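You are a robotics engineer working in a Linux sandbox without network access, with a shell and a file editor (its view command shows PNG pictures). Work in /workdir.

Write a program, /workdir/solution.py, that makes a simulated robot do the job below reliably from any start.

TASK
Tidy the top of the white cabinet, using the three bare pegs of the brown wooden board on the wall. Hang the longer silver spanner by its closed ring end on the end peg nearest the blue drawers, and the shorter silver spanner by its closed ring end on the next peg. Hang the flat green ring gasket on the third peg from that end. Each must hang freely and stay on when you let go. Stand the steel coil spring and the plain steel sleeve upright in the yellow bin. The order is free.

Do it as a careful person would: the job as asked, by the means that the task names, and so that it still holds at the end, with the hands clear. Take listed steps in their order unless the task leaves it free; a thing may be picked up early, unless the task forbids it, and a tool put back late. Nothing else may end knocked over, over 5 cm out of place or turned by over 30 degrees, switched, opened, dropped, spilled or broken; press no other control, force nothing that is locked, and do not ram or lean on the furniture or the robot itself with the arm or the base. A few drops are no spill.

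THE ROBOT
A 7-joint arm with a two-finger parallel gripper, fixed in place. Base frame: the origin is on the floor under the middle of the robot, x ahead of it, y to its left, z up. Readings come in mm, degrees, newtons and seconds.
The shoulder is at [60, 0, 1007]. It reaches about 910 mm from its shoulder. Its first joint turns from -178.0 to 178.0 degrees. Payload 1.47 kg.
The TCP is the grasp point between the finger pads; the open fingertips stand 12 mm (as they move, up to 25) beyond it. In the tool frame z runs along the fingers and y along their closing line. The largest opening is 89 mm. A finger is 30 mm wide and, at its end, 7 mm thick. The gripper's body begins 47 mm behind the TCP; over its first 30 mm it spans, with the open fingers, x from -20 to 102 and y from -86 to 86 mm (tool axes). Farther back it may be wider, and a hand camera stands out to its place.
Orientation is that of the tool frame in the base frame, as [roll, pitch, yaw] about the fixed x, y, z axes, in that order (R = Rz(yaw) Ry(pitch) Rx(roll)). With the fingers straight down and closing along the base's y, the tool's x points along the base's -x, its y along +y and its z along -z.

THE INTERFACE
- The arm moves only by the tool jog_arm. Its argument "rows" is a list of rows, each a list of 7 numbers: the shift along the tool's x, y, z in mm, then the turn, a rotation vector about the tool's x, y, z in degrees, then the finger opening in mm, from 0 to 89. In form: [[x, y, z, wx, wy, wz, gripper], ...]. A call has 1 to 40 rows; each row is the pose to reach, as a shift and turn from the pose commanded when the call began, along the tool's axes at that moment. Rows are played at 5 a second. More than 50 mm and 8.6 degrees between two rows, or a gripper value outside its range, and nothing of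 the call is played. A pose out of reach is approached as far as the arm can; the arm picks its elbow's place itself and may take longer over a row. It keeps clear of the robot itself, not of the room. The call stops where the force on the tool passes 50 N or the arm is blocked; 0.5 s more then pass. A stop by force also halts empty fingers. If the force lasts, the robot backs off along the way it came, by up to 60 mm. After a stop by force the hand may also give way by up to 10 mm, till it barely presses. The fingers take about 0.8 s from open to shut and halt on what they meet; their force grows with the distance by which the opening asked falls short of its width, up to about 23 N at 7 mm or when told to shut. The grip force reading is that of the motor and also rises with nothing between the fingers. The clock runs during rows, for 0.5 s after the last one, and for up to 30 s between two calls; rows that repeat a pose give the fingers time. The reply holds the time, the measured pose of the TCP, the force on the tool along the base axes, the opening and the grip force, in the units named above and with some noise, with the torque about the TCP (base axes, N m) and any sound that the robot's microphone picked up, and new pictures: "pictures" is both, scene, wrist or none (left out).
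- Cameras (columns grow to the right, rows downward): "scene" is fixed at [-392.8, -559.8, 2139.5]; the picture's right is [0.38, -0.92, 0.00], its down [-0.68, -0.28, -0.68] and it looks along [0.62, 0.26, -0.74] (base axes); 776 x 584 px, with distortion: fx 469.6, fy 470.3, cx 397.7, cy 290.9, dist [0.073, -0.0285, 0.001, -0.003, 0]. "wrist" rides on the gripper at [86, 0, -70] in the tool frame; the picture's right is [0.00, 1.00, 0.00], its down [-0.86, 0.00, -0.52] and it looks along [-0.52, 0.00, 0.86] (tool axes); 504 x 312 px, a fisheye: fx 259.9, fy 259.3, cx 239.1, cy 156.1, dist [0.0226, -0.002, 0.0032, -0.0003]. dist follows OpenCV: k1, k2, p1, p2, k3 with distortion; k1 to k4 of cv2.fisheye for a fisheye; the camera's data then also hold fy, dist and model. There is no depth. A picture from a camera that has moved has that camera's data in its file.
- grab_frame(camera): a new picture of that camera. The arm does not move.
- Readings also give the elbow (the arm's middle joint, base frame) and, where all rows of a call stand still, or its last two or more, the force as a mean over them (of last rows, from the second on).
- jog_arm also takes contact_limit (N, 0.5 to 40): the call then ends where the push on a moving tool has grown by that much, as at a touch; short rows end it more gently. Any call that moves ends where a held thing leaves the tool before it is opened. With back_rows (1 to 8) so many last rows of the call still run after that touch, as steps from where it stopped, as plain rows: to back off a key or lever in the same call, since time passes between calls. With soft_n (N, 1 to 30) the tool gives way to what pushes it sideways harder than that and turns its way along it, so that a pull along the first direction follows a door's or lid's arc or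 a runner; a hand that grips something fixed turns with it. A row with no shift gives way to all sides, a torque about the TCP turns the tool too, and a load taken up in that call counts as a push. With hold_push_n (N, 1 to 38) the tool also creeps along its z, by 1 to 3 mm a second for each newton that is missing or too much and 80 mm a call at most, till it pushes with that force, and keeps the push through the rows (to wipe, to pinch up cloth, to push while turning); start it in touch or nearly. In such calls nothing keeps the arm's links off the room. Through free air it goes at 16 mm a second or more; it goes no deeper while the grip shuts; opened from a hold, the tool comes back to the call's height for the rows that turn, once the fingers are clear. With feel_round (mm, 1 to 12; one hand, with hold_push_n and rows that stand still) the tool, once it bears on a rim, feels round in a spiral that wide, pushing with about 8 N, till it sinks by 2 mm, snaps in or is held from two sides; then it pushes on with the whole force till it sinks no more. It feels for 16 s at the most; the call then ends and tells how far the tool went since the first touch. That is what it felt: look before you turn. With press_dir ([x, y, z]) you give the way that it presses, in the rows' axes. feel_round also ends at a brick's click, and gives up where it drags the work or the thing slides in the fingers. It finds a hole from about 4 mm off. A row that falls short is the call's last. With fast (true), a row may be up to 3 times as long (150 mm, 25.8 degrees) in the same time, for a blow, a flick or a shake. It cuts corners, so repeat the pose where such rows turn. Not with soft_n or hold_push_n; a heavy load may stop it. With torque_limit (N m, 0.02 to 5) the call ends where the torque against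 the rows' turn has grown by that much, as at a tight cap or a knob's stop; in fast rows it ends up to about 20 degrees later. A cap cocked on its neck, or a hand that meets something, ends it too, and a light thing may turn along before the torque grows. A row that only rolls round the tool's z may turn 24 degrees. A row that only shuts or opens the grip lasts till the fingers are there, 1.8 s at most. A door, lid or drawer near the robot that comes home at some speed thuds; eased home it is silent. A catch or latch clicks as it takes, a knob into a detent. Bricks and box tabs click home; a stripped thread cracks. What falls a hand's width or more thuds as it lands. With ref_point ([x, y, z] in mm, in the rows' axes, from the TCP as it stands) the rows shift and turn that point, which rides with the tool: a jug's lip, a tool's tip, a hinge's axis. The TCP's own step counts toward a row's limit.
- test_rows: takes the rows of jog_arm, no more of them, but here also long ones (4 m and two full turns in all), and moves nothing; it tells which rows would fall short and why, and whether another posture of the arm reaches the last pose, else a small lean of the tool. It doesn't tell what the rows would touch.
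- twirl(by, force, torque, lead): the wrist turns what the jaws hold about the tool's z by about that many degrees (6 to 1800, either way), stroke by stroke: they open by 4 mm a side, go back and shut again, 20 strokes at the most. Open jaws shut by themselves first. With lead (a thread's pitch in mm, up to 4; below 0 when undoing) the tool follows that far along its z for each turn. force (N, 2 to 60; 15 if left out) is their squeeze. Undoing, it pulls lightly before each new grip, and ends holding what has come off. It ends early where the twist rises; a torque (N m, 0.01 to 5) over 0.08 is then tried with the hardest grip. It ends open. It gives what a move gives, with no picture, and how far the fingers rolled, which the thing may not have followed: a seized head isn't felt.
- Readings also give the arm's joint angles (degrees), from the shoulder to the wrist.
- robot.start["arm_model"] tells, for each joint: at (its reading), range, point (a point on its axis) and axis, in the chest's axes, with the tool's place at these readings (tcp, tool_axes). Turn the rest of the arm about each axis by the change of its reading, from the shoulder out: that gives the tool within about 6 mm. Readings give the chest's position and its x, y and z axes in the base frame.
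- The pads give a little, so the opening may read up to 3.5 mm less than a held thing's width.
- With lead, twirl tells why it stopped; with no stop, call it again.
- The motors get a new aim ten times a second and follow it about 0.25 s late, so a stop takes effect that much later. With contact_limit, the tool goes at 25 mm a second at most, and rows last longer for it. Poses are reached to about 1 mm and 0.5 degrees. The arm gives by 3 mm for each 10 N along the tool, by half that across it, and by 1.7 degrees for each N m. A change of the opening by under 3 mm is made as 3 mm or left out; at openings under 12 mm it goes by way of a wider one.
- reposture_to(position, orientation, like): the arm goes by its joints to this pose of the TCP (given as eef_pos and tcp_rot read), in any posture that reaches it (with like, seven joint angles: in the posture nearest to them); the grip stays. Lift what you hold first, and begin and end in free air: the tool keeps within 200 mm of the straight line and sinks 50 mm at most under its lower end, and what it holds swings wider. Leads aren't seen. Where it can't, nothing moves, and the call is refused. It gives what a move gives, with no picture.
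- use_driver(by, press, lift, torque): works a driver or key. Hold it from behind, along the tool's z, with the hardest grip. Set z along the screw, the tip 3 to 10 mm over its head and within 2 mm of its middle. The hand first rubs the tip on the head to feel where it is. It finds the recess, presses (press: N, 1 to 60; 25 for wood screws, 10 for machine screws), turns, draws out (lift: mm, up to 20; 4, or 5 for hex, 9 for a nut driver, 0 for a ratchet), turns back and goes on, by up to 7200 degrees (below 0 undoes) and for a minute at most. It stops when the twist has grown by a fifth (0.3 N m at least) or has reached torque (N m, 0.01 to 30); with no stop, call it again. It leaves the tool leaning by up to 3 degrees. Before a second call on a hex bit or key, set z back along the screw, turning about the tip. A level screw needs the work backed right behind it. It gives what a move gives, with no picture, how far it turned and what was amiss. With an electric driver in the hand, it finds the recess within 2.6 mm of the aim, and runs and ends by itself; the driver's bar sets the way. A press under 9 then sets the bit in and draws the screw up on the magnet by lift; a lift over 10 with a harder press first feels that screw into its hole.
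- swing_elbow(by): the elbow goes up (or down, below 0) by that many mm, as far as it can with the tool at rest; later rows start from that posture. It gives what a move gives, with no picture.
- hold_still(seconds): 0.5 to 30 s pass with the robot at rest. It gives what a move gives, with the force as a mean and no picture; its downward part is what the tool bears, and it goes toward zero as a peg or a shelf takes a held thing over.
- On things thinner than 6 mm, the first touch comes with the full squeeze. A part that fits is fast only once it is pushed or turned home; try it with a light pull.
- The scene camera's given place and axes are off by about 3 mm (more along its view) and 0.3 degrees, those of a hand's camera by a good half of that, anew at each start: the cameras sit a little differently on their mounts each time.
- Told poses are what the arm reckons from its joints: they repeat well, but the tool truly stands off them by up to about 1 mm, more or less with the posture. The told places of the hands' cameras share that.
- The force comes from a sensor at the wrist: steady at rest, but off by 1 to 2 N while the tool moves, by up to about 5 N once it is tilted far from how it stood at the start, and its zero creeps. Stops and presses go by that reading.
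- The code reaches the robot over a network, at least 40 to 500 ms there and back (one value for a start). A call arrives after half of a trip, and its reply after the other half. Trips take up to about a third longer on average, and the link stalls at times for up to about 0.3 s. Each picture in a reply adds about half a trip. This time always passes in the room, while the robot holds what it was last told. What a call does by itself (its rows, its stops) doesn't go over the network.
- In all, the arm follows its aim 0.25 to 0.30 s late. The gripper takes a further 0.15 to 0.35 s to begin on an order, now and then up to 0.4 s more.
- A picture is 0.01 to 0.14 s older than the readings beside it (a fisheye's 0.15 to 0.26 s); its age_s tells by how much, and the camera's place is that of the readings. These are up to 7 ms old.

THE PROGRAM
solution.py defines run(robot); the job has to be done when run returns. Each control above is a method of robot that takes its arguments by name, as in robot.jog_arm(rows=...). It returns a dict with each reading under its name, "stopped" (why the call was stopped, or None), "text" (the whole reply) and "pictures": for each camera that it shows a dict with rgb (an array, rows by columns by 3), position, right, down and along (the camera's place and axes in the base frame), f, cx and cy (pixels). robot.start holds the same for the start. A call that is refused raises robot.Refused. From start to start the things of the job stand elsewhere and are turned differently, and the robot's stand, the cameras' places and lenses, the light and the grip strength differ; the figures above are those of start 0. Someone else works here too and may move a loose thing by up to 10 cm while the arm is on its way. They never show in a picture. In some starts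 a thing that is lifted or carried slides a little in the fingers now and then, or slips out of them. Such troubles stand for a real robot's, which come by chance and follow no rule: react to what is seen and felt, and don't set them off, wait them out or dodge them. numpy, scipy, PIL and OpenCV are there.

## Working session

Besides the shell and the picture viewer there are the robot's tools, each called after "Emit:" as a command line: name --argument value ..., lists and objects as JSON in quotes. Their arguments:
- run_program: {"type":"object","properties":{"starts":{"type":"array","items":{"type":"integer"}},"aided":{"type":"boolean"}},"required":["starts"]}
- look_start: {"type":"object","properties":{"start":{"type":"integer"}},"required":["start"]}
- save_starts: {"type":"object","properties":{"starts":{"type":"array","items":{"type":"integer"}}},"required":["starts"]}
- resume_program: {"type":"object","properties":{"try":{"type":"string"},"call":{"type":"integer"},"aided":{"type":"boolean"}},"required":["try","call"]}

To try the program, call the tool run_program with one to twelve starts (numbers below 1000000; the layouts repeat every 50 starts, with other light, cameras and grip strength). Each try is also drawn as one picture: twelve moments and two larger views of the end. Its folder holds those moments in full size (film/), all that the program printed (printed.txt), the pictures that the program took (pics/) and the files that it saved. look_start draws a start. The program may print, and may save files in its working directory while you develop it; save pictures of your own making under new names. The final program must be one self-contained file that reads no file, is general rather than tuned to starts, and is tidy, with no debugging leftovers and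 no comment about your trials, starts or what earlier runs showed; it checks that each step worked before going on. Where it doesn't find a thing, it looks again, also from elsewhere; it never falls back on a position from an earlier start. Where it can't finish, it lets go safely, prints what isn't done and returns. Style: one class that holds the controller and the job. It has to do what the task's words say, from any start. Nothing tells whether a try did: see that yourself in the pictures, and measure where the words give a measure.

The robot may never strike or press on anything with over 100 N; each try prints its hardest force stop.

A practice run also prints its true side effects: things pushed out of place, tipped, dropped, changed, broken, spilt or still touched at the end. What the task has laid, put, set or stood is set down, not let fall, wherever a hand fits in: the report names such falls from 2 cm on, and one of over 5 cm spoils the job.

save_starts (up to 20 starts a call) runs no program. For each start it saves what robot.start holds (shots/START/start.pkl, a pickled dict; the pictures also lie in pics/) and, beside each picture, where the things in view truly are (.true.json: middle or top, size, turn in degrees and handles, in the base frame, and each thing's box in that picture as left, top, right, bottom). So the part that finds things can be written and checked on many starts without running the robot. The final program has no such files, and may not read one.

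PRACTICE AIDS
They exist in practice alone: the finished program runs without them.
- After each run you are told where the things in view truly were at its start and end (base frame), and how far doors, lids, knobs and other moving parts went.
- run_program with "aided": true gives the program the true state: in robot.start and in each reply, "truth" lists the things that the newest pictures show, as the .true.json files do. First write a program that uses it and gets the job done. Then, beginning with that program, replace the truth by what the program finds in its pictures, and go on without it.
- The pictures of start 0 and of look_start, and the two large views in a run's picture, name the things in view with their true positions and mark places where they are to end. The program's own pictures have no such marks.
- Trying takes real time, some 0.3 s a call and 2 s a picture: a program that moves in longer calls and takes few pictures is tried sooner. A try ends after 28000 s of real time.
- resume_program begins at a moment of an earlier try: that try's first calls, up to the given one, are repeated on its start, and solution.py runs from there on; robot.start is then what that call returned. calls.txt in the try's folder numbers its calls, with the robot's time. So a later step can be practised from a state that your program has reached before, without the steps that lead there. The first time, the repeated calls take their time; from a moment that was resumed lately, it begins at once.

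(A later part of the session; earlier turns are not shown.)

```bash
cd /workdir; cat src/c_motion.py
```

```text
class Tidier:
    """The arm's controller and the job."""

    def __init__(self, robot):
        self.robot = robot
        self.reading = robot.start
        self.opening = 89.0
        self.load = None
        self.way_back = []
        self.random = np.random.default_rng(0)
        self.base_at, self.base_axes = np.zeros(3), np.eye(3)
        self.mount = np.zeros(6)
        self.tips = PEG_TIPS.copy()
        self.board_views, self.clutter = [], []
        self.surveys, self.vain_surveys, self.stale = 0, 0, True
        self.bin = Record(name="yellow bin", kind="bin", clear=0.40)
        self.long = Record(name="longer spanner", kind="spanner", clear=0.48, peg=0, span=242.0, outer=21.6,
                           inner=13.3, jaw=26.5, width=23.0, height=7.0, hold=74.0, balance=138.0,
                           pitches=(20, 14, 8, 3))
        self.short = Record(name="shorter spanner", kind="spanner", clear=0.48, peg=1, span=164.0, outer=14.6,
                            inner=9.0, jaw=18.0, width=15.5, height=6.0, hold=68.0, balance=93.0,
                            pitches=(24, 20, 16))
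        self.gasket = Record(name="ring gasket", kind="gasket", clear=0.45, peg=2, outer=55.0, inner=30.0,
                             width=28.0, height=3.0, pitches=(-24, -16, -8, 0, 8))
        self.sleeve = Record(name="sleeve", kind="tube", clear=0.41, outer=21.5, inner=17.0, foot=26.0,
                             width=44.0, height=70.0, lying=93.7, coils=())
        self.spring = Record(name="coil spring", kind="tube", clear=0.34, outer=21.5, inner=16.5, foot=21.5,
                             width=44.0, height=50.0, lying=90.0, coils=(5, 15, 25, 35, 45))
        self.things = [self.long, self.short, self.gasket, self.sleeve, self.spring]
        for thing in self.things + [self.bin]:
            thing.at, thing.yaw, thing.tilt, thing.done, thing.misses = None, 0.0, 0.0, False, 0
        self.learn_arm(robot.start["arm_model"], robot.start["chest position"])

    # ---------------------------------------------------------------- the arm's model

    def learn_arm(self, model, chest):
        """Takes over the joints' axes, and puts the links' balls where they are at the model's readings."""
        self.model_angles, self.limits = np.array(model["at"]), np.array(model["range"])
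        self.pivots, self.axes = np.array(model["point"]) + chest, unit(model["axis"])
        self.crosses = np.cross(np.eye(3), self.axes[:, None])[:, None]
        self.model_tool = np.array(model["tcp"]) + chest, np.array(model["tool_axes"]).T
        self.limits[3, 0], self.limits[5] = 26, (-70, 150)
        turns, shifts = self.links(np.zeros((1, 7)))
        self.link_balls = []
        for link, start, end, radius in LINKS:
            balls = capsule(start, end, radius)
            balls[:, :3] = (balls[:, :3] + self.pivots[1] - shifts[link][0]) @ turns[link][0]
            self.link_balls.append((link, balls))

    def links(self, joints):
        """For each link, the turns and shifts that take it from the model into the room, per posture."""
        angles = np.radians(joints - self.model_angles).T[..., None, None]
        steps = np.eye(3) + np.sin(angles) * self.crosses + (1 - np.cos(angles)) * (self.crosses @ self.crosses)
        turns, shifts = np.empty((8, len(joints), 3, 3)), np.empty((8, len(joints), 3))
        turns[0], shifts[0] = self.base_axes, self.base_at
        for link, (step, pivot) in enumerate(zip(steps, self.pivots)):
            turns[link + 1] = turns[link] @ step
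            shifts[link + 1] = shifts[link] + (turns[link] - turns[link + 1]) @ pivot
        return turns, shifts

    def tool(self, turns, shifts):
        return turns[7] @ self.model_tool[0] + shifts[7], turns[7] @ self.model_tool[1]

    def solve(self, joints, pose, rounds):
        """Brings each posture to the pose by the least joint motion, as the arm does; tells which got there."""
        for _ in range(rounds):
            turns, shifts = self.links(joints)
            at, frame = self.tool(turns, shifts)
            left = pose[1] @ frame.transpose(0, 2, 1)
            sines = (left - left.transpose(0, 2, 1))[:, (2, 0, 1), (1, 2, 0)] / 2
            sine = np.linalg.norm(sines, axis=1, keepdims=True) + 1e-9
            twist = sines / sine * np.arctan2(sine, (np.trace(left, 0, 1, 2)[:, None] - 1) / 2)
            error = np.hstack([pose[0] - at, 200 * twist])
            reached = np.linalg.norm(error, axis=1) < 1.0
            if reached.all():
                break
            axes = np.einsum("knij,kj->nki", turns[:7], self.axes)
            pivots = np.einsum("knij,kj->nki", turns[:7], self.pivots) + shifts[:7].transpose(1, 0, 2)
            effect = np.concatenate([np.cross(axes, at[:, None] - pivots), 200 * axes], 2)
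            weights = np.linalg.solve(effect.transpose(0, 2, 1) @ effect + 50 * np.eye(6), error[..., None])
            step = np.degrees(effect @ weights)[..., 0]
            step /= np.maximum(1, np.abs(step).max(1, keepdims=True) / 20)
            joints = np.clip(joints + step, self.limits[:, 0] + 9, self.limits[:, 1] - 9)
        return joints, reached

    def wrist(self, pose):
        """Where the wrist is for a pose of the tool: from the shoulder, in the base's axes."""
        return self.base_axes.T @ (pose[0] - 247 * pose[1][:, 2] - self.base_at) - self.pivots[1]

    def postures(self, pose):
        """Different postures that reach the pose with the elbow up."""
        wrist = self.wrist(pose)
        if np.linalg.norm(wrist) > REACH:
            return np.zeros((0, 7))
        seeds = [(bearing(wrist) + swing, lean, -swing, 85, 0, 60, roll)
                 for swing, lean, roll in product((0, -45, 45), (-25, 30), (-125, 0, 125))]
        joints, reached = self.solve(np.array(seeds), pose, 25)
        joints = joints[reached]
        return joints[np.unique(np.round(joints / 20), axis=0, return_index=True)[1]]

    def strain(self, joints):
        """How awkward each posture is: near a joint's end, twisted, or straight in the shoulder or the wrist."""
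        room = np.minimum(joints - self.limits[:, 0], self.limits[:, 1] - joints)
        return (0.3 * np.maximum(25 - room, 0).sum(-1) + 0.15 * np.maximum(25 - joints[..., 5], 0)
                + 0.1 * np.maximum(8 - np.abs(joints[..., 1]), 0) + 0.03 * np.abs(joints[..., 2])
                + 0.01 * np.abs(joints[..., 4]))

    # ---------------------------------------------------------------- keeping clear

    def obstacles(self, without=()):
        """The room and the things in it as prisms, without those named. An unsurveyed top counts as covered."""
        found = [block(corners, 5) for corners in (BOARD, DRAWERS, HANDLES, CABINET_FRONT)]
        found += [block(corners, 2) for corners in WALLS] + self.clutter
        found.append(block((CABINET[0], (*CABINET[1][:2], TOP - 40 if "top" in without else TOP + 75 * self.stale))))
        mast = self.base_at + self.base_axes @ (-100, 180, 1100)
        head = self.base_at + self.base_axes @ (-65, 150, 1545)
        found += [prism(mast, (0, 0, 400), rounding=55), prism(head, (0, 0, 85), rounding=115)]
        for peg in range(6):
            if ("peg", peg) not in without:
                found.append(prism((-peg * PEG_PITCH, -43, PEG_HEIGHT - 15), (5 + 25 * (peg > 2), 45, 35)))
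        if self.bin.at is not None:
            found += self.bin_walls()
        for thing in self.things:
            if thing.name in without or thing.at is None:
                continue
            if thing.tilt:
                middle = thing.at + heading(thing.yaw) * thing.height / 2
                found.append(prism(middle, (thing.height / 2, thing.foot, thing.foot), thing.yaw))
            elif thing.kind == "tube":
                found.append(prism(thing.at + UP * thing.height / 2, (0, 0, thing.height / 2), 0, thing.outer + 1))
                found.append(prism(thing.at + UP * 3, (0, 0, 3), 0, thing.foot))
            elif thing.done:
                drop = getattr(thing, "span", 0) / 2
                found.append(prism(thing.at - UP * drop, (thing.outer + 8, 25, drop + thing.outer + 8)))
            else:
                found.append(prism(thing.at + UP * 3, (0, 0, 4), 0, thing.outer))
                if thing.kind == "spanner":
                    jaw = thing.at - thing.span * heading(thing.yaw) + UP * 3
                    found.append(prism(jaw, (0, 0, 4), 0, thing.jaw))
                    found.append(prism((thing.at + jaw) / 2, (thing.span / 2, thing.width / 2, 5), thing.yaw))
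        return found

    def bin_walls(self):
        axes, half = turn(UP, self.bin.yaw), BIN.wall / 2
        walls = [((0, side * (BIN.width - half)), (BIN.length, half), BIN.height) for side in (-1, 1)]
        walls.append(((BIN.length - half, 0), (half, BIN.width), BIN.front))
        walls.append(((half - BIN.length - BIN.lip / 2, 0), (half + BIN.lip / 2, BIN.width), BIN.height))
        return [prism(self.bin.at + axes @ (*at, height / 2), (*size, height / 2), self.bin.yaw)
                for at, size, height in walls]

    @staticmethod
    def hand_gap(poses, balls, prisms):
        """The least gap that balls which ride on the tool keep, for each pose."""
        at, frames = np.array([pose[0] for pose in poses]), np.array([pose[1] for pose in poses])
        return (gaps(at[:, None] + balls[:, :3] @ frames.transpose(0, 2, 1), prisms) - balls[:, 3]).min(1)

    def arm_gap(self, joints, prisms, balls=None):
        """The least gap of the arm, and of balls that ride on the tool, for each posture."""
        turns, shifts = self.links(joints)
        points = [shifts[link][:, None] + row[:, :3] @ turns[link].transpose(0, 2, 1)
                  for link, row in self.link_balls]
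        radii = np.concatenate([row[:, 3] for _, row in self.link_balls])
        gap = (gaps(np.concatenate(points, 1), prisms) - radii).min(1)
        if balls is None:
            return gap
        at, frames = self.tool(turns, shifts)
        column = prism(self.base_at + self.base_axes @ self.pivots[0] - UP * 400, (0, 0, 560), rounding=140)
        carried = gaps(at[:, None] + balls[:, :3] @ frames.transpose(0, 2, 1), prisms + [column])
        return np.minimum(gap, (carried - balls[:, 3]).min(1))

    def best_posture(self, path, prisms, starts=None):
        """The merit and the posture from which the arm best follows the path; None if it can't.

        Without postures to start from, the path is worked back from its end, where it is tightest.
        """
        steps = in_steps(path if starts is not None else path[::-1], 25, 8)
        course = [starts if starts is not None else self.postures(path[-1])]
        for pose in steps:
            if not len(course[-1]):
                return None
            joints, reached = self.solve(course[-1], pose, 6)
            reached &= np.abs(joints - course[-1]).max(1) < 25
            course = [passed[reached] for passed in course + [joints]]
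        if not len(course[-1]):
            return None
        course = np.array(course if starts is not None else course[::-1])
        gap = self.arm_gap(course.reshape(-1, 7), prisms).reshape(course.shape[:2]).min(0)
        merit = (np.minimum(gap, GOOD_GAP) - self.strain(course).max(0)
                 - 0.006 * np.abs(course[0] - self.joints).sum(1))
        best = np.argmax(np.where(gap >= LEAST_GAP, merit, -np.inf))
        return Record(merit=merit[best], joints=course[0, best]) if gap[best] >= LEAST_GAP else None

    def detours(self, start, goal, raised, count=600):
        """Random postures between two, the shortest detours first. Half keep the tool near the straight line.

        If the fingers are to be raised, they are at least as in the goal in all, and the other half are over the top.
        """
        (first, last), (_, final) = self.tool(*self.links(np.array([start, goal])))
        part = np.clip(self.random.uniform(-0.2, 1.2, (count, 1)), 0, 1)
        spread = self.random.uniform(3, 45, (count, 1))
        vias = start + (goal - start) * part + spread * self.random.normal(size=(count, 7))
        at, frames = self.tool(*self.links(vias))
        at[::2] = (first + (last - first) * part + 60 * self.random.normal(size=(count, 3)))[::2]
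        if raised:
            at[1::2] = self.random.uniform(*TURNING_ROOM, (count // 2, 3))
            rise = np.arcsin(final[2, 2]) + self.random.uniform(-0.08, 0.35, (count, 1)) - np.arcsin(frames[:, 2, 2:])
            frames = Rotation.from_rotvec(unit(np.cross(frames[..., 2], UP)) * rise).as_matrix() @ frames
        vias = np.clip(self.solve(vias, (at, frames), 8)[0], self.limits[:, 0] + 15, self.limits[:, 1] - 15)
        return vias[np.argsort(sum(np.linalg.norm(vias - joints, axis=1) + 0.3 * np.linalg.norm(at - end, axis=1)
                                   for joints, end in ((start, first), (goal, last))))]

    def route(self, start, goal, prisms, balls, raised, depth=2):
        """Postures between which straight joint motions keep clear, ending with the goal; None if none is found.

        With raised, the fingers point much lower than at the goal only where the tool is well over the top.
        """
        ends = self.arm_gap(np.array([start, goal]), prisms, balls)
        at, frames = self.tool(*self.links(np.array([start, goal])))
        margin, rise = np.clip(inside_top(at[0]) - 10, 30, 90), frames[1, 2, 2] - 0.12

        def secure(course):
            at, frames = self.tool(*self.links(course))
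            return (frames[:, 2, 2] >= rise) | (inside_top(at) > margin) | (not raised)

        def clear(a, b):
            course = np.linspace(a, b, int(np.abs(b - a).sum() / 4) + 2)
            needed = np.full(len(course), 25.0)
            for end, gap in zip((start, goal), ends):
                needed = np.minimum(needed, gap - 2 + 0.4 * np.abs(course - end).sum(1))
            return secure(course).all() and all((self.arm_gap(course[part], prisms, balls) >= needed[part]).all()
                                                for part in (slice(0, None, 5), slice(None)))

        if clear(start, goal):
            return [goal]
        vias, reachable = self.detours(start, goal, raised), []
        for via in vias[(self.arm_gap(vias, prisms, balls) > 30) & secure(vias)][:300]:
            if clear(start, via):
                if clear(via, goal):
                    return [via, goal]
                reachable.append(via)
        for via in reachable[:3] if depth else ():
            rest = self.route(via, goal, prisms, balls, raised, depth - 1)
            if rest:
                return [via] + rest
        return None

    # ---------------------------------------------------------------- moving

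    @property
    def joints(self):
        return np.array(self.reading["joint angles"])

    @property
    def pose(self):
        frame = Rotation.from_euler("xyz", self.reading["tcp_rot"], degrees=True).as_matrix()
        return self.base_at + self.base_axes @ self.reading["eef_pos"], self.base_axes @ frame

    def carried_balls(self):
        balls = hand_balls(round(self.reading["gripper_width"]))
        return np.vstack([balls, self.load.hold.balls]) if self.load else balls

    def call(self, control, **arguments):
        """Runs a control of the robot and tells why it stopped, if it did. A lost load is a setback."""
        self.reading = getattr(self.robot, control)(**arguments)
        stopped = self.reading["stopped"]
        if self.load and (abs(self.reading["gripper_width"] - self.load.width) > 6
                          or "left the tool" in (stopped or "")):
            thing, self.load = self.load.thing, None
            raise Setback(f"the {thing.name} left the fingers")
        return stopped

    def jog(self, poses, step=35.0, feel=None):
        """Moves the tool in straight lines. With feel (N) it ends at a touch, and tells whether there was one."""
        steps = in_steps([self.pose] + list(poses), step, 7)
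        limit = {"contact_limit": feel} if feel else {}
        for first in range(0, len(steps), 40):
            at, frame = self.pose
            rows = [[*frame.T @ (to - at), *Rotation.from_matrix(frame.T @ turned).as_rotvec(degrees=True),
                     self.opening] for to, turned in steps[first:first + 40]]
            stopped = self.call("jog_arm", rows=np.array(rows).tolist(), **limit)
            if stopped and feel:
                return True
            if stopped or np.linalg.norm(self.pose[0] - steps[first:first + 40][-1][0]) > 8:
                raise Setback(f"the arm fell short of its aim ({stopped or 'no stop was told'})")
        return False

    def shift(self, offset, **how):
        at, frame = self.pose
        return self.jog([(at + offset, frame)], **how)

    def settle(self, pose):
        """Goes to a pose nearby and takes up what the arm's play leaves of the way."""
        self.jog([pose], step=15)
        if np.linalg.norm(self.pose[0] - pose[0]) > 1.0:
            self.jog([pose])

    def grip(self, opening, press=None):
        """Opens or shuts the fingers and tells their opening then. With press (N) they bear on the top meanwhile."""
        before, self.opening = [0, 0, 0, 0, 0, 0, self.opening], float(opening)
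        rows = [[0, 0, 0, 0, 0, 0, self.opening]] * 4
        if press:
            self.call("jog_arm", rows=[before] * 4 + rows, hold_push_n=press, press_dir=(-self.pose[1][2]).tolist())
        else:
            self.call("jog_arm", rows=rows)
        return self.reading["gripper_width"]

    def get_to(self, goal, raised=False):
        """Takes the arm to a posture by a route that keeps clear, and tells whether it got there.

        If it can, it passes higher over the top than anything that stands there and, if asked, with raised fingers.
        """
        cover = block((CABINET[0], (*CABINET[1][:2], TOP + 55)))
        for lifted, high in product((True, False) if raised else (False,), (True, True, False, False, False)):
            if self.off_posture(goal) < 1.5:
                return True
            prisms, balls = self.obstacles(), self.carried_balls()
            if high and self.arm_gap(np.array([self.joints, goal]), [cover], balls).min() > 15:
                prisms.append(cover)
            route = self.route(self.joints, goal, prisms, balls, lifted)
            if route and all(self.sweep(posture) for posture in route):
                return True
        return False

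    def travel(self, goal, raised=False):
        if not self.get_to(goal, raised):
            raise Setback("no clear way was found for the arm")

    def sweep(self, goal):
        """A straight joint motion; tells whether the arm made it.

        It goes in parts in which the tool keeps near a line and no joint sinks much more than the tool does.
        """
        start = self.joints
        turns, shifts = self.links(np.linspace(start, goal, 21))
        at, frames = self.tool(turns, shifts)
        heights = np.einsum("knj,kj->nk", turns[:7, :, 2], self.pivots) + shifts[:7, :, 2].T
        floor = min(at[0, 2], at[-1, 2])
        if (np.linalg.norm(np.cross(at - at[0], unit(at[-1] - at[0] + 1e-6)), axis=1).max() > 120
                or at[:, 2].min() < floor - 30 or (heights[0] - heights).max() > 65 + at[0, 2] - floor
                or np.abs(goal - start).max() > 150):
            return self.sweep((start + goal) / 2) and self.sweep(goal)
        angles = Rotation.from_matrix(self.base_axes.T @ frames[-1]).as_euler("xyz", degrees=True)
        try:
            stopped = self.call("reposture_to", position=(self.base_axes.T @ (at[-1] - self.base_at)).tolist(),
                                orientation=angles.tolist(), like=goal.tolist())
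        except self.robot.Refused:
            return np.abs(goal - start).max() > 25 and self.sweep((start + goal) / 2) and self.sweep(goal)
        if stopped:
            raise Setback(f"the arm was stopped on its way ({stopped})")
        return self.off_posture(goal) < 10

    def off_posture(self, goal):
        """How far the joints are from a posture. Under an upright upper arm, the first and third act as one."""
        off = self.joints - goal
        return np.abs([off[0] + off[2], off[0] * np.sin(np.radians(goal[1])), off[1], *off[3:]]).max()

    def face(self, target, distance, leanings):
        """Points the hand's camera at a target, by the best of some (azimuth, tilt); tells whether any would do."""
        prisms, best = self.obstacles(), None
        for rank, (azimuth, tilt) in enumerate(leanings):
            frame = leaning(azimuth, tilt)
            pose = target - frame @ (CAMERA_AT + CAMERA_WAY * distance), frame
            posture = self.best_posture([pose], prisms)
            if posture and self.arm_gap(posture.joints[None], prisms, self.carried_balls())[0] > 25:
                if not best or posture.merit - rank > best[0]:
                    best = posture.merit - rank, posture.joints
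                if best[0] > GOOD_GAP - 5 - rank:
                    break
        return bool(best) and self.get_to(best[1])
```

```bash
cd /workdir; cat src/d_see.py
```

```text
    # ---------------------------------------------------------------- matching outlines to pictures

    def view(self, picture):
        """A picture made ready for matching, with what the hand covers counted as unseen."""
        logs = np.log(cv2.GaussianBlur(picture["rgb"].astype(np.float32), (0, 0), 0.6) + 12)
        view = Record(**picture, logs=logs, tables={}, on_hand=picture["model"] == "fisheye")
        view.doubt = 0 if view.on_hand else 3
        view.depth = np.zeros(logs.shape[:2], np.float32)
        view.depth[2:-2, 2:-2] = np.inf
        return self.hidden(view, placed(hand_balls(round(self.reading["gripper_width"])), *self.pose))

    def camera(self, view):
        """A view's place and axes in the room."""
        axes = self.base_axes @ np.column_stack([view.right, view.down, view.along])
        at = self.base_at + self.base_axes @ view.position
        if view.on_hand:
            return at + axes @ self.mount[:3], axes @ Rotation.from_rotvec(self.mount[3:], degrees=True).as_matrix()
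        return at, axes

    def hidden(self, view, balls, nearer=0.0):
        """The view with whatever is behind these balls, or less than so much before them, counted as unseen."""
        eye, axes = self.camera(view)
        local, depth = (balls[:, :3] - eye) @ axes, np.full_like(view.depth, np.inf)
        distances, (columns, rows) = np.linalg.norm(local, axis=1), pixels(view, local)
        for ball in np.argsort(-distances):
            distance, radius = distances[ball], balls[ball, 3]
            if local[ball, 2] > 0.3 * distance > 0.6 * radius:
                cv2.circle(depth, (round(columns[ball]), round(rows[ball])), round(view.f * radius / distance + 2),
                           distance - radius - nearer, -1)
        return Record(**{**vars(view), "depth": np.minimum(depth, view.depth)})

    def cast(self, view, samples, at, axes):
        """Where samples show in a view for each pose, which way they run, and how much each counts.

        For a round thing only its axis is given; the samples are then turned about it to face the camera.
        """
        eye, camera = self.camera(view)
        if axes.ndim == 2:
            side = unit(np.cross(axes, at - eye) + 1e-9)
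            axes = np.stack([np.cross(side, axes), side, axes], -1)
        kind = np.float32 if len(at) > 1 else float
        to_camera, place = (axes.transpose(0, 2, 1) @ camera).astype(kind), ((at - eye) @ camera).astype(kind)
        point, way, front, back = samples.astype(kind).transpose(1, 0, 2)
        local = point @ to_camera + place[:, None]
        column, row = pixels(view, local)
        right, down = np.subtract(pixels(view, local + way @ to_camera), (column, row))
        height, width = view.depth.shape
        cell = np.clip(row + 0.5, 0, height - 1).astype(int) * width + np.clip(column + 0.5, 0, width - 1).astype(int)
        distance, sight = np.sqrt(np.einsum("nsi,nsi->ns", local, local)), (to_camera @ place[..., None])[..., 0]
        facing = (sight @ front.T + (point * front).sum(1) <= 0) & (sight @ back.T + (point * back).sum(1) >= 0)
        seen = facing & (distance < view.depth.ravel()[cell])
        return Record(column=column, row=row, cell=cell, angle=np.arctan2(down, right), distance=distance[seen],
                      facing=facing, weight=seen * np.minimum(np.hypot(right, down), 1))

    def agreement(self, views, outline, at, axes, slack, wholly=0.0):
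        """How well the pictures bear an outline out at each pose, from 0 to 1, if it may be off by the slack (mm).

        With wholly, edges that should show but are in none of the pictures count so much against it.
        """
        found, weight = np.zeros(len(at)), np.zeros(len(at))
        for look, samples in outline:
            look, play, worth = ("plain", max(slack, RIB_PLAY), RIB_WORTH) if look == "ribbed" else (look, slack, 1)
            shown, facing = np.zeros((2, len(at), len(samples)), np.float32)
            for view in views:
                cast = self.cast(view, samples, at, axes)
                shown += cast.weight
                facing += cast.facing / len(views)
                if len(cast.distance):
                    spread = play * view.f / np.median(cast.distance[::7]) + view.doubt
                    table = edge_table(view, look, max(s for s in (0, 1, 2, 3, 4, 6, 9, 13, 19) if s <= spread + 0.3))
                    clear = table.ravel()[sixteenth(cast.angle) * view.depth.size + cast.cell]
                    found += worth * (cast.weight * clear).sum(1)
            weight += (shown + 0.08 + wholly * facing * (shown == 0)).sum(1)
        return found / weight / 255

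    def fit(self, views, outline, place, start, reach, step, beam=40, wholly=0.0, pull=0.0):
        """The values, within reach of the start, that place an outline best, and how well it fits there.

        place turns rows of values into poses. The search narrows from a grid with the given steps, each of
        which should move the outline by about as many mm as the first. Straying from the start costs up to the pull.
        """
        step = np.array(step, float)
        spans = [np.arange(-count, count + 1) for count in np.round(reach / np.where(step, step, np.inf))]
        grid, around = np.array(list(product(*spans))), np.array(list(product(*[(-1, 0, 1) if size else (0,) for size in step])))
        while True:
            values = start + grid * step
            scores = np.concatenate([self.agreement(views, outline, *place(part), 0.6 * step[0], wholly)
                                     for part in np.array_split(values, len(values) // 2000 + 1)])
            scores -= pull * np.minimum(step[0] * np.linalg.norm(grid, axis=1) / 15, 1)
            best = np.argsort(-scores)[:beam]
            if step[0] < 0.3:
                return values[best[0]], scores[best[0]]
            grid = np.unique((2 * grid[best, None] + around).reshape(-1, len(step)), axis=0)
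            step, beam = step / 2, max(beam // 2, 6)

    def edge_marks(self, view, look, samples, reach):
        """The samples of the room that have a clear edge within reach (pixels), with its place and normal."""
        cast = self.cast(view, samples, *AS_IT_IS)
        normals = np.column_stack([-np.sin(cast.angle[0]), np.cos(cast.angle[0])])
        offsets = np.linspace(-reach, reach, 4 * reach + 1)
        spots = np.column_stack([cast.column[0], cast.row[0]])[:, None] + offsets[:, None] * normals[:, None]
        layers = np.broadcast_to(sixteenth(cast.angle).T, spots.shape[:2])
        clear = map_coordinates(edge_table(view, look, 0), [layers, spots[..., 1], spots[..., 0]], float, order=1)
        peak = np.maximum(clear - 0.75 * clear.max(1, keepdims=True), 0) + 1e-9
        peak *= np.abs(offsets - offsets[clear.argmax(1), None]) < 1.6
        marks = (spots * peak[..., None]).sum(1) / peak.sum(1)[:, None]
        weights = np.sqrt(cast.weight[0] * clear.max(1) / 255)
        kept = (weights > 0) & (clear.max(1) > 70)
        return Record(view=view, samples=samples[kept], marks=marks[kept], normals=normals[kept], weights=weights[kept])

    # ---------------------------------------------------------------- finding the room

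    def look(self, camera="wrist", at_load=False):
        """A new view, once the arm is at rest. Unless it is to show the load, what that covers counts as unseen."""
        self.call("hold_still", seconds=0.5)
        view = self.view(self.robot.grab_frame(camera=camera)["pictures"][camera])
        return view if at_load else self.past_load(view)

    def past_load(self, view):
        return self.hidden(view, placed(self.load.hold.balls, *self.pose)) if self.load else view

    def look_down(self, x, y, distance, tilt, swing=0.0):
        """A view of a spot on the top, in a list that is empty if the arm can't get one."""
        target = np.array([x, y, TOP])
        radial = bearing(target - self.base_at)
        leanings = [(radial * part + swing, tilt + off) for off in (0, -10, 10, -20) for part in (0.5, 0, 1, 1.5)]
        return [self.look()] if self.face(target, distance, leanings) else []

    def look_at_pegs(self, azimuth, peg=1):
        """A view of a peg and its neighbours, in a list that is empty if the arm can't get one."""
        target = np.array([-peg * PEG_PITCH, -40, PEG_HEIGHT - 30])
        return [self.look()] if self.face(target, 300, [(azimuth, tilt) for tilt in (82, 75, 100)]) else []

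    @property
    def stand(self):
        """Where the robot stands in the room: x, y and yaw."""
        return np.array([*self.base_at[:2], bearing(self.base_axes[:, 0])])

    @stand.setter
    def stand(self, values):
        self.base_at, self.base_axes = np.array([values[0], values[1], 0.0]), turn(UP, values[2])

    def fit_stand(self, views, outline, start, reach, step, wholly=0.0):
        """Takes the stand from which the room's outline fits best, and tells how well."""
        def place(values):
            axes = self.base_axes @ turns_about(UP, -values[:, 2])
            return self.base_at - (axes[..., :2] @ values[:, :2, None])[..., 0], axes

        self.stand, score = self.fit(views, outline, place, start, reach, (step, step, step / 15), 200, wholly)
        return score

    def find_room(self):
        """Finds where the robot stands: roughly with the fixed camera, then from the board with the hand's."""
        if not any(self.fit_stand([self.look("scene")], furniture_outline(), (-450, -600, 0), (400, 400, 180), 50, 0.5)
                   > 0.18 for _ in range(3)):
            raise Setback("the board, the drawers and the cabinet were not found")
        rough = self.stand
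        for azimuth in (105, 70, 90, 120, 55):
            self.board_views += self.look_at_pegs(azimuth)
            if len(self.board_views) > 1:
                if self.fit_stand(self.board_views, room_outline(), rough, (40, 40, 3), 10) > 0.25:
                    return
                self.stand = rough
        raise Setback("the pegs were not found")

    def calibrate(self, views):
        """Adjusts the robot's stand, and how the hand's camera sits, till the room's edges agree in all views."""
        def misses(values):
            self.mount, self.stand = values[:6], values[6:]
            found = [self.mount / (2, 2, 3, 0.25, 0.25, 0.25)]
            for edges in marked:
                cast = self.cast(edges.view, edges.samples, *AS_IT_IS)
                off = ((np.column_stack([cast.column[0], cast.row[0]]) - edges.marks) * edges.normals).sum(1)
                found.append(edges.weights * off / (1 + (off / 0.7) ** 2) ** 0.35)
            return np.concatenate(found)

        for reach in (6, 4, 3, 2):
            marked = [self.edge_marks(view, *part, reach) for view, part in product(views, room_outline())]
            values = least_squares(misses, [*self.mount, *self.stand], max_nfev=6).x
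            self.mount, self.stand = values[:6], values[6:]

    # ---------------------------------------------------------------- finding things

    def in_bin(self, points):
        """Whether points are over the bin's floor."""
        if self.bin.at is None:
            return np.zeros(points.shape[:-1], bool)
        return (np.abs((points - self.bin.at) @ turn(UP, self.bin.yaw))[..., :2] < (BIN.length, BIN.width)).all(-1)

    def floor(self, points):
        """The height of what a tube rests on at these points."""
        return TOP + BIN.wall * self.in_bin(points)

    def locate(self, thing, views, tilt, reach=None, wholly=0.0):
        """A thing's best place in the views: within reach (mm) of where it was, or else anywhere on the top."""
        ahead = -thing.height / 2 if tilt else getattr(thing, "span", 0) / 2
        turning = 1.7 if tilt else 0.5 * (thing.kind in ("spanner", "bin"))
        (low, high), margin = np.array(CABINET)[:, :2], 10 if tilt else 20

        def place(values):
            middle = np.column_stack([np.clip(values[:, :2], low + margin, high - margin), np.full(len(values), TOP)])
            if thing.kind == "tube":
                middle[:, 2] = self.floor(middle) + thing.foot * bool(tilt)
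            return middle + ahead * heading(values[:, 2]), posed(thing, turns_about(UP, values[:, 2]) @ turn(Y, tilt))

        def best(start, reach, step, *how):
            values, score = self.fit(views, outline_of(thing, bool(tilt)), place, start, reach,
                                     (step, step, turning * step), *how)
            return Record(at=place(values[None])[0][0], yaw=values[2], tilt=tilt, score=score, values=values)

        if reach:
            start = [*(thing.at - ahead * heading(thing.yaw))[:2], thing.yaw]
            return best(start, (reach, reach, min(reach * turning, 50)), max(reach / 5, 3), 40, wholly,
                        0.045 + reach / 2500)
        found = best([*(low + high) / 2, 0], (*(high - low) / 2, 180), 12 if tilt else 20 if turning else 8, 300, 1.0)
        if turning:
            turned = best(found.values + (0, 0, 180), (12, 12, 12 * turning), 3, 40, 1.0)
            return max(found, turned, key=lambda it: it.score)
        return found

    def unhidden(self, views, thing):
        """The views without what the other things cover or lie close behind."""
        others = [placed(self.thing_balls(other), other.at, axes_of(other)) for other in self.things
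                  if other is not thing and other.at is not None and other.at[2] < TOP + 100]
        others += [[(*patch[:3], 22)] for patch in self.clutter]
        if others:
            views = [self.hidden(view, np.vstack(others) + (0, 0, 0, 6), 30) for view in views]
        if thing is not self.bin and self.bin.at is not None:
            views = [self.hidden(view, placed(bin_balls(), self.bin.at, turn(UP, self.bin.yaw)), 3) for view in views]
        return views

    def coloured_things(self, views):
        """Prisms over the coloured things that the views show on the top. Yellow is the bin or its reflection."""
        low, high = np.array(CABINET)[:, :2]
        cells = np.stack(np.meshgrid(*[np.arange(a, b, 5) for a, b in zip(low, high)]), -1)
        samples = np.zeros((cells.size // 2, 4, 3))
        samples[:, 0, :2], samples[:, 0, 2], samples[:, 1] = cells.reshape(-1, 2), TOP + 15, X
        coloured, seen = np.zeros(len(samples)), np.zeros(len(samples))
        for view in views:
            cast = self.cast(view, samples, *AS_IT_IS)
            visible, tints = cast.weight[0] > 0, np.diff(view.logs).reshape(-1, 2)[cast.cell[0]]
            if visible.any():
                tints = tints - np.median(tints[visible], 0)
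                coloured += visible * (np.linalg.norm(tints, axis=1) > 0.2) * (tints[:, 1] > -0.1)
                seen += visible
        points = samples[:, 0] - UP * 15
        marked = (coloured > 0.7 * seen) & (gaps(points, self.obstacles(["top"])) > 12) & ~self.in_bin(points)
        count, labels = cv2.connectedComponents(np.uint8(marked).reshape(cells.shape[:2]))
        patches = [cv2.minAreaRect(np.float32(cells[labels == label])) for label in range(1, count)
                   if (labels == label).sum() >= 6]
        return [prism((*middle, TOP + 18), (*np.divide(size, 2), 18), yaw, 20) for middle, size, yaw in patches]

    def search(self, thing, views):
        """Finds a thing on the top; a tube may stand or lie. A doubtful place is looked at from nearer."""
        for distance, swing in ((260, 0), (300, 25), (None, None)):
            open_views = self.unhidden(views, thing)
            found = self.locate(thing, open_views, 0)
            if found.score < thing.clear and thing.kind == "tube":
                found = max(found, self.locate(thing, open_views, thing.lying), key=lambda it: it.score)
            if found.score >= thing.clear or not distance:
                break
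            views += self.look_down(*found.values[:2], distance, 50, swing)
        if found.score > (0.85 - 0.05 * self.vain_surveys) * thing.clear:
            thing.at, thing.yaw, thing.tilt = found.at, found.yaw, found.tilt
        thing.done = thing.done and thing.at is not None and not thing.tilt and self.in_bin(thing.at)

    def survey(self):
        """Looks over the top, from other places each time, and finds all that lies or stands there."""
        sought = [thing for thing in (self.bin, self.gasket, self.long, self.short, self.sleeve, self.spring)
                  if not (self.load and self.load.thing is thing or thing.done and thing.kind != "tube")]
        for thing in sought:
            thing.at = None
        if not self.load and self.opening < 80:
            self.grip(89)
        self.clutter, views = [], []
        for station in STATIONS:
            views += self.look_down(*(*station, 0) + self.random.uniform(-1, 1, 5) * (20, 20, 0, 5, 15) * bool(self.surveys))
        self.surveys += 1
        self.calibrate(self.board_views + views)
        for thing in sought:
            if thing.kind not in ("bin", "gasket") and not self.clutter:
                self.clutter = self.coloured_things(self.unhidden(views, None))
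            self.search(thing, views)
        self.stale = False
        missing = [thing for thing in sought if thing.at is None and thing.kind in ("spanner", "gasket")]
        for view, thing in product(self.look_at_pegs(self.random.uniform(70, 110)) if missing else (), missing):
            thing.done = self.seen_done(thing, view)

    def see_again(self, thing, within=8.0, view=None):
        """Looks from where the hand is whether a thing is still within so many mm of its place, and notes it anew."""
        views = self.unhidden([view or self.look()], thing)
        found = self.locate(thing, views, thing.tilt, 100 if thing is self.bin else within + 7)
        if found.score < 0.7 * thing.clear or np.linalg.norm(found.at - thing.at) > within:
            self.stale = True
            raise Setback(f"the {thing.name} is not seen where it was")
        if thing is not self.bin:
            thing.at, thing.yaw = found.at, found.yaw

    def see_around(self, thing):
        """Looks whether a thing that is to be taken, and all that stands near the hand, is still in its place.

        A neighbour counts as moved only if it is clearly seen elsewhere, and only at the first two attempts.
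        """
        view = self.look()
        self.see_again(thing, view=view)
        for other in (self.bin, self.sleeve, self.spring) if thing.misses < 3 else ():
            if other is thing or other.at is None or other.tilt or np.linalg.norm(other.at - self.pose[0]) > 330:
                continue
            found = self.locate(other, self.unhidden([view], other), 0, 100, 0.2)
            if found.score > 0.75 * other.clear and np.linalg.norm(found.at - other.at) > 25:
                self.stale = True
                raise Setback(f"the {other.name} has been moved")

    def see_load(self, view):
        """Takes the hold that a flat load is seen to be in, if it is seen clearly, and tells whether it was."""
        (at, frame), thing, hold = self.pose, self.load.thing, self.load.first_hold
        pads = np.array([0, 0, fingertip(self.load.width) - 3])

        def in_tool(values):
            turns = turns_about(Y, values[:, 3])
            return pads + np.minimum(values[:, :3], (99, 99, 3)) - turns @ (pads + hold.offset @ hold.frame), turns @ hold.frame.T

        def place(values):
            middles, axes = in_tool(values)
            return at + middles @ frame.T, frame @ axes

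        values, score = self.fit([view], outline_of(thing), place, (0, 0, 1, 0), (24, 0, 12, 30), (3, 2, 3, 2),
                                 150, 0.2, 0.03)
        if score > 0.7 * thing.clear:
            (middle,), (axes,) = in_tool(values[None])
            self.load.hold = self.hold_of(thing, -middle @ axes, axes.T, hold.width)
        return score > 0.7 * thing.clear

    def see_slide(self, view):
        """Looks whether a tube has slid down in the fingers, which is a setback: it has to be taken anew.

        Its top is the widest ring that shows clearly. If none does, it has turned as well.
        """
        (at, frame), thing, hold = self.pose, self.load.thing, self.load.hold
        axes, slides = frame @ hold.frame.T, np.arange(-4, 43, 2.0)
        shifts = np.array(list(product(-slides, np.arange(-6, 6.1, 0.75), np.arange(-2, 2.1, 0.5))))[:, (1, 2, 0)]
        scores = self.agreement([view], [("plain", arc(UP * (thing.height - 1), thing.outer, 36))],
                                at + (shifts - hold.offset) @ axes.T, np.tile(axes[:, 2], (len(shifts), 1)), 0)
        scores = scores.reshape(len(slides), -1).max(1)
        slide = slides[np.argmax(scores > 0.7 * scores.max())] if scores.max() > 0.37 else 20
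        if slide > 11:
            self.load.hold = self.hold_of(thing, hold.offset + UP * slide, hold.frame, hold.width)
            self.load.later = self.load.first_hold
            raise Setback(f"the {thing.name} has slid down in the fingers")

    def see_tip(self, view, peg):
        """Notes where a peg's tip is seen, if it is seen clearly."""
        def place(values):
            return values, np.broadcast_to(np.eye(3), (len(values), 3, 3))

        tip, score = self.fit([view], [("plain", peg_outline())], place, PEG_TIPS[peg], (4, 0, 4), (1, 0, 1))
        if score > 0.3:
            self.tips[peg] = tip

    def seen_done(self, thing, view):
        """Whether a view shows a thing hanging on its peg, or standing in the bin; if so, notes its place."""
        def place(values):
            axes = turns_about(Y, values[:, 1]) @ turns_about(UP, values[:, 2]) @ turns_about(X, values[:, 3])
            axes = axes @ aim(-Y, UP)
            rest = PEG_TIPS[thing.peg] * X + values[:, :1] * Y + UP * (PEG_HEIGHT + PEG_RADIUS)
            return rest - axes @ (thing.inner, 0, thing.height / 2), axes

        if thing.kind == "tube":
            found = self.locate(thing, self.unhidden([view], thing), 0, 15, 0.5)
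            at, seen = found.at, found.score > 0.9 * thing.clear and self.in_bin(found.at)
        else:
            values, score = self.fit([view], outline_of(thing), place, (-40, 0, 0, 0), (36, 6, 32, 4), (6, 3, 8, 4),
                                     100, 0.5)
            at, seen = place(values[None])[0][0], score > 0.7 * thing.clear
        if seen:
            thing.at = at
        return seen

    def confirm(self, things):
        """Checks that things are where they belong: from here, and then from elsewhere. Any other is a setback."""
        view = self.look()
        doubtful = [thing for thing in things if not self.seen_done(thing, view)]
        for thing, swing in product(list(doubtful), (0, -20, 20)):
            if thing in doubtful:
                for view in (self.look_down(*thing.at[:2], 260, 45, swing) if thing.kind == "tube"
                             else self.look_at_pegs(90 + swing, thing.peg)):
                    doubtful = [other for other in doubtful if not self.seen_done(other, view)]
        for thing in doubtful:
            if thing.kind != "tube":
                thing.done = False
        if doubtful:
            raise Setback(f"the {doubtful[0].name} is not seen where it belongs")
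```

```bash
cd /workdir; cat src/e_plan.py
```

```text
    # ---------------------------------------------------------------- choosing holds and places

    @staticmethod
    def thing_balls(thing):
        """Balls that fill a thing, in its own frame."""
        if thing.kind == "tube":
            ring = heading(np.arange(0, 360, 30))
            levels = [(thing.foot, 4)] + [(thing.outer, z) for z in np.linspace(14, thing.height - 4, 5)]
            return np.vstack([np.column_stack([(radius - 4) * ring + UP * z, np.full(12, 4.5)])
                              for radius, z in levels])
        ring = np.column_stack([(thing.outer - 3) * heading(np.arange(0, 360, 15)) + UP * 3, np.full(24, 4)])
        if thing.kind == "gasket":
            return ring
        return np.vstack([ring, ring - (thing.span, 0, 0, 0), capsule((0, 0, 3), (-thing.span, 0, 3), 8)])

    def hold_of(self, thing, offset, frame, width, cost=0.0, final=True):
        """A hold is the tool's pose in a thing's frame. A final one also serves to put the thing away."""
        balls = placed(self.thing_balls(thing), -offset @ frame, frame.T)
        return Record(offset=offset, frame=frame, width=width, opening=round(width + 16), balls=balls, cost=cost,
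                      final=final, lying=False)

    def lying_hold(self, thing, tilt, roll):
        """A hold on a lying tube. Unless the hand can stand the tube up by it, it can only lay it elsewhere."""
        frame, lying = leaning(0, tilt) @ turn(UP, roll), tilt > (45 if roll else 75)
        if abs(roll) == 90:
            spot, depth, width = thing.height / 2, fingertip(thing.height) - 4, thing.height
        elif tilt > 135:
            spot, depth, width = 12, 14, 2 * thing.foot
        else:
            spot, depth, width = thing.height - 20, 14, thing.width
        hold = self.hold_of(thing, UP * spot - frame[:, 2] * depth, frame, width,
                            abs(tilt - 65) / 10 + PARKING_COST * lying, not lying and not roll)
        hold.lying = lying
        return hold

    def holds(self, thing):
        """The ways to hold a thing."""
        found = []

        def add(spot, azimuth, tilt, on_pad, cost, final):
            frame = leaning(azimuth, tilt)
            found.append(self.hold_of(thing, spot - frame @ on_pad, frame, thing.width, cost, final))

        if thing.kind == "tube":
            for tilt, (below_top, on_pad, cost) in product((12, 22, 29, 35, 40, 45, 50, 56, 65), UPRIGHT_HOLDS):
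                add(UP * (thing.height - below_top), 0, tilt, on_pad, cost + tilt / 8, True)
            return found + [self.lying_hold(thing, *angles) for angles in LYING_HOLDS if thing.tilt]
        tip = UP * fingertip(thing.width + 16)
        corner = tip - 15 * X
        if thing.kind == "gasket":
            for side, tilt in product((-1, 1), (0, 12, 24)):
                add(Y * side * (thing.inner + thing.outer - 3) / 2, 0, tilt, corner if tilt else tip,
                    0.3 * tilt, tilt == 0)
            return found
        add(-X * thing.hold, 0, 0, tip, 0, True)
        for off, azimuth, tilt in product((0, -20, 20), (0, 180), (0, 10, 20, 30, 40)):
            add(-X * (thing.balance + off), azimuth, tilt, corner if tilt else tip, 0.3 * tilt + abs(off) / 5, False)
        return found

    def placings(self, thing, at, yaws, merit=0.0):
        """A thing's frames at a spot, with their merits. A round thing can be taken as turned in any way."""
        radial = bearing(at - self.base_at - self.base_axes @ self.pivots[0])
        if thing.kind == "tube":
            return [(at, turn(UP, radial + off), merit - abs(off) / 30) for off in yaws]
        return [(at, turn(UP, yaw), merit) for yaw in yaws]

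    def resting(self, thing):
        """The placings of a thing where it is. A lying tube may be taken as rolled, and the spring from either end."""
        if not thing.tilt:
            yaws = {"tube": (0, -10, 10, -20, 20, -30, 30, -40, 40, -55, 55), "gasket": range(0, 360, 30),
                    "spanner": [thing.yaw]}
            return self.placings(thing, thing.at, yaws[thing.kind])
        axes = axes_of(thing)
        ends = [(thing.at, axes), (thing.at + axes[:, 2] * thing.height, axes * (1, -1, -1))]
        return [(at, frame @ turn(UP, roll), -abs(roll) / 15) for at, frame in ends[:1 + (thing is self.spring)]
                for roll in range(-70, 71, 10)]

    def bin_placings(self, thing):
        """Places in the bin, with the less merit the more they take from what is still to go in."""
        axes, other = turn(UP, self.bin.yaw), self.spring if thing is self.sleeve else self.sleeve
        spots = np.array([self.bin.at + axes @ (along, across, BIN.wall)
                          for along, across in product((-58, -30, 0, 30, 58), (-28, 0, 28))])
        placings = [self.placings(thing, at, (0, -15, 15, -30, 30, -45, 45)) for at in spots]
        if other.done:
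            return sum(placings, [])
        hopes = np.zeros(len(spots))
        for hold in filter(lambda hold: hold.final, self.holds(other)):
            for option in self.options(other, hold, sum(placings, []), 2):
                spot = np.argmin(np.linalg.norm(spots - option.at, axis=1))
                hopes[spot] = max(hopes[spot], option.hope)
        found = []
        for at, turned in zip(spots, placings):
            left = hopes - 0.6 * np.maximum(85 - np.linalg.norm(spots - at, axis=1), 0)
            found += [(at, frame, merit + left.max() - hopes.max()) for at, frame, merit in turned]
        return found

    def options(self, thing, hold, placings, slack):
        """The tool's poses for a hold at these placings, best first, with the merit that each may hope for."""
        prisms, hand = self.obstacles([thing.name, "top"]), hand_balls(hold.opening)
        parts, found = (hand, hold.balls - (0, 0, 0, slack)), []
        for at, axes, merit in placings:
            pose = at + axes @ hold.offset, axes @ hold.frame
            stretch = np.linalg.norm(self.wrist(pose)) - REACH
            if stretch < 0 and (thing.kind != "tube" or pose[0][2] + (hand @ (*pose[1][2], -1.5)).min()
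                                > self.floor(at) + LEAST_GAP):
                found.append(Record(thing=thing, hold=hold, at=at, axes=axes, pose=pose, parts=parts, prisms=prisms,
                                    merit=merit - hold.cost, hope=GOOD_GAP - 3 - 0.25 * max(stretch + 25, 0),
                                    gap=GOOD_GAP))
        for balls in parts:
            for option, gap in zip(found, self.hand_gap([o.pose for o in found], balls, prisms) if found else ()):
                option.gap = min(gap, option.gap)
            found = [option for option in found if option.gap >= LEAST_GAP]
        for option in found:
            option.hope += option.merit + 2 * option.gap
        return sorted(found, key=lambda option: -option.hope)

    def way_out(self, option):
        """The roomiest path up and back from an option's pose into the open, told from its far end, and its gap.

        Past a tube, the fingers move in the plane of their pads.
        """
        (at, frame), rise, back = option.pose, UP, -X
        if option.thing.kind == "tube":
            level = unit(np.cross(frame[:, 1], UP))
            rise, back = np.cross(level, frame[:, 1]), -level * np.copysign(1, level @ (frame[:, 2] + 0.2 * X))
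        shifts = np.array([[rise * up / rise[2] + back * away for away in range(0, 241, 12)]
                           for up in range(10, 101, 10)])
        poses = [(at + shift, frame) for shift in shifts.reshape(-1, 3)]
        gap = np.min([self.hand_gap(poses, balls, option.prisms) for balls in option.parts], 0).reshape(shifts.shape[:2])
        toll = np.where(gap < LEAST_GAP, np.inf, np.maximum(2 * GOOD_GAP - gap, 0) ** 3 / 100 + 1)
        toll += (shifts @ back) * (100 - shifts[..., 2]) / 20000
        cost, before = {(0, 0): toll[0, 0]}, {}
        for cell in list(np.ndindex(toll.shape))[1:]:
            near = [(cell[0] - up, cell[1] - away) for up, away in ((1, 1), (1, 0), (0, 1))]
            before[cell] = min(near, key=lambda other: cost.get(other, np.inf))
            cost[cell] = cost.get(before[cell], np.inf) + toll[cell]
        cells = [min((cell for cell in cost if cell[0] == len(toll) - 1), key=lambda cell: cost[cell] + 5 * toll[cell])]
        if np.isinf(cost[cells[0]]):
            return None, 0
        while cells[-1] in before:
            cells.append(before[cells[-1]])
        points = np.array([at + shifts[cell] for cell in cells] + [at])
        corners = [True, *(np.abs(np.diff(points, 2, axis=0)).sum(1) > 1), True]
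        return [(point, frame) for point in points[corners]], min(option.gap, *(gap[cell] for cell in cells))

    def best_way(self, options, tries=5):
        """The best of the options, with its path and the posture to start it from; None if none has both."""
        best = None
        for count, option in enumerate(options[:4 * tries]):
            if best and (option.hope - 1 < best.merit or count >= tries):
                break
            path, gap = self.way_out(option)
            if not path or best and option.hope - 1 - 2 * (option.gap - gap) < best.merit:
                continue
            posture = self.best_posture(path, self.obstacles([option.thing.name]))
            if posture and (not best or option.merit + 2 * gap + posture.merit > best.merit):
                best = Record(**{**vars(option), "path": path, "joints": posture.joints,
                                 "merit": option.merit + 2 * gap + posture.merit})
        return best

    def ways_to_take(self, thing, hold):
        return self.options(thing, hold, self.resting(thing), 11 if thing.tilt else 6)

    def way_to_thread(self, thing, hold, starts=None):
        """The way that takes a held ring over its peg's lip, round the bend and along the shank.

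        The tighter the ring is, the more it leans to the lip; the wide gasket goes straight over it.
        The way begins with the fingers raised, so that a load which slides goes deeper into them.
        """
        ring, axes = (UP * thing.height / 2 - hold.offset) @ hold.frame, hold.frame.T @ leaning(0, 0)
        tip, prisms = self.tips[thing.peg], self.obstacles([("peg", thing.peg), thing.name])
        bend = tip + LIP_WAY * PEG_LIP
        course = np.array([tip - LIP_WAY * 24 - Y * 10, tip - LIP_WAY * 24, tip - LIP_WAY * 9,
                           bend + UP * 0.5, bend + Y * 12, bend + Y * 30])
        if thing.kind == "gasket":
            course[:3, 1], course[:, 2] = course[:3, 1] - 15, (tip[2] + bend[2]) / 2
        best = None
        for rank, pitch in enumerate(thing.pitches):
            angles = (min(pitch, -10), *[pitch] * 4, np.clip(pitch, -7, 3))
            frames = [facing_board(angle) @ axes.T for angle in angles]
            path = [(at - frame @ ring, frame) for at, frame in zip(course, frames)]
            posture = self.best_posture(path if starts is None else [self.pose] + path, prisms, starts)
            if posture and (not best or 2 * GOOD_GAP + posture.merit - 1.5 * rank > best.merit):
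                best = Record(path=path, joints=posture.joints, merit=2 * GOOD_GAP + posture.merit - 1.5 * rank)
            if best and best.merit > 3 * GOOD_GAP - 6:
                break
        return best

    def way_to_park(self, thing, hold, final_hold, source):
        """The way to set a thing down in the open, where it can be taken anew by the final hold.

        A tube that can't be stood up by this hold is laid so that it can be by the next.
        """
        placings, final_hold = [], self.lying_hold(thing, 65, 0) if hold.lying else final_hold
        for x, y in product(range(-140, 141, 40), range(-1120, -639, 40)):
            at = np.array([x, y, TOP])
            if thing.kind == "spanner":
                turned = self.placings(thing, at, [yaw for yaw in thing.yaw + np.arange(-90, 91, 30)
                                                   if inside_top(at - thing.span * heading(yaw)) > 10])
            elif hold.lying:
                turned = [(at + UP * thing.foot, axes @ turn(Y, thing.lying), merit)
                          for _, axes, merit in self.placings(thing, at, range(-150, 181, 30))]
            else:
                turned = self.placings(thing, at, (0, -30, 30, -60, 60, -90, 90))
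            placings += [(at, axes, merit - np.linalg.norm(at - source) / 60) for at, axes, merit in turned]
        again = {id(option.axes): option for option in self.options(thing, final_hold, placings, -15)
                 if option.gap == GOOD_GAP}
        options = [option for option in self.options(thing, hold, placings, -15) if id(option.axes) in again]
        ways = []
        for option in options[:40]:
            both = self.best_way([option]), self.best_way([again[id(option.axes)]])
            if all(both):
                ways.append((min(both[0].merit + hold.cost, both[1].merit + final_hold.cost), both[0]))
                if ways[-1][0] > EASY or len(ways) > 10:
                    break
        return max(ways, key=lambda entry: entry[0])[1] if ways else None

    def plan(self, thing):
        """How to take a thing: by a final hold if that is roomy enough, or else to park it first. None if it can't.

        The more often the hand has missed it, the more the choice of the hold varies.
        """
        holds = self.holds(thing)
        for hold in holds:
            hold.cost += self.random.uniform(0, 4 * thing.misses)
        placings = self.bin_placings(thing) if thing.kind == "tube" else None
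        options = {}
        for number, hold in enumerate(holds):
            options["take", number] = self.ways_to_take(thing, hold)
            options["finish", number] = placings and hold.final and self.options(thing, hold, placings, 2)

        def hope(step, number):
            if step == "finish" and not placings:
                return 3 * GOOD_GAP if holds[number].final else -np.inf
            return options[step, number][0].hope if options[step, number] else -np.inf

        @cache
        def merit(step, number):
            if step == "finish" and not placings:
                way = self.way_to_thread(thing, holds[number])
            else:
                way = self.best_way(options[step, number])
            return way.merit if way else -np.inf

        def best(*steps):
            most, chosen = -np.inf, None
            for hoped, number in sorted(((min(hope(step, n) for step in steps), n) for n in range(len(holds))),
                                        reverse=True):
                if hoped - 2 > most and all(merit(step, number) > most for step in steps):
                    most, chosen = min(merit(step, number) for step in steps), holds[number]
            return most, chosen

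        direct, hold = best("take", "finish")
        if direct < EASY:
            (taking, first), (finishing, final) = best("take"), best("finish")
            staged = min(taking, finishing) - PARKING_COST
            if staged > direct and self.way_to_park(thing, first, final, thing.at):
                return Record(thing=thing, hold=first, later=final, merit=staged)
        return Record(thing=thing, hold=hold, later=None, merit=direct) if hold else None

    def next_plan(self, things):
        """The plan for the first thing that is easy to do, or else the best one."""
        plans = []
        for thing in things:
            plans.append(self.plan(thing))
            if plans[-1] and plans[-1].merit > EASY - 6 * (thing.kind != "tube"):
                return plans[-1]
        return max(filter(None, plans), key=lambda plan: plan.merit, default=None)
```

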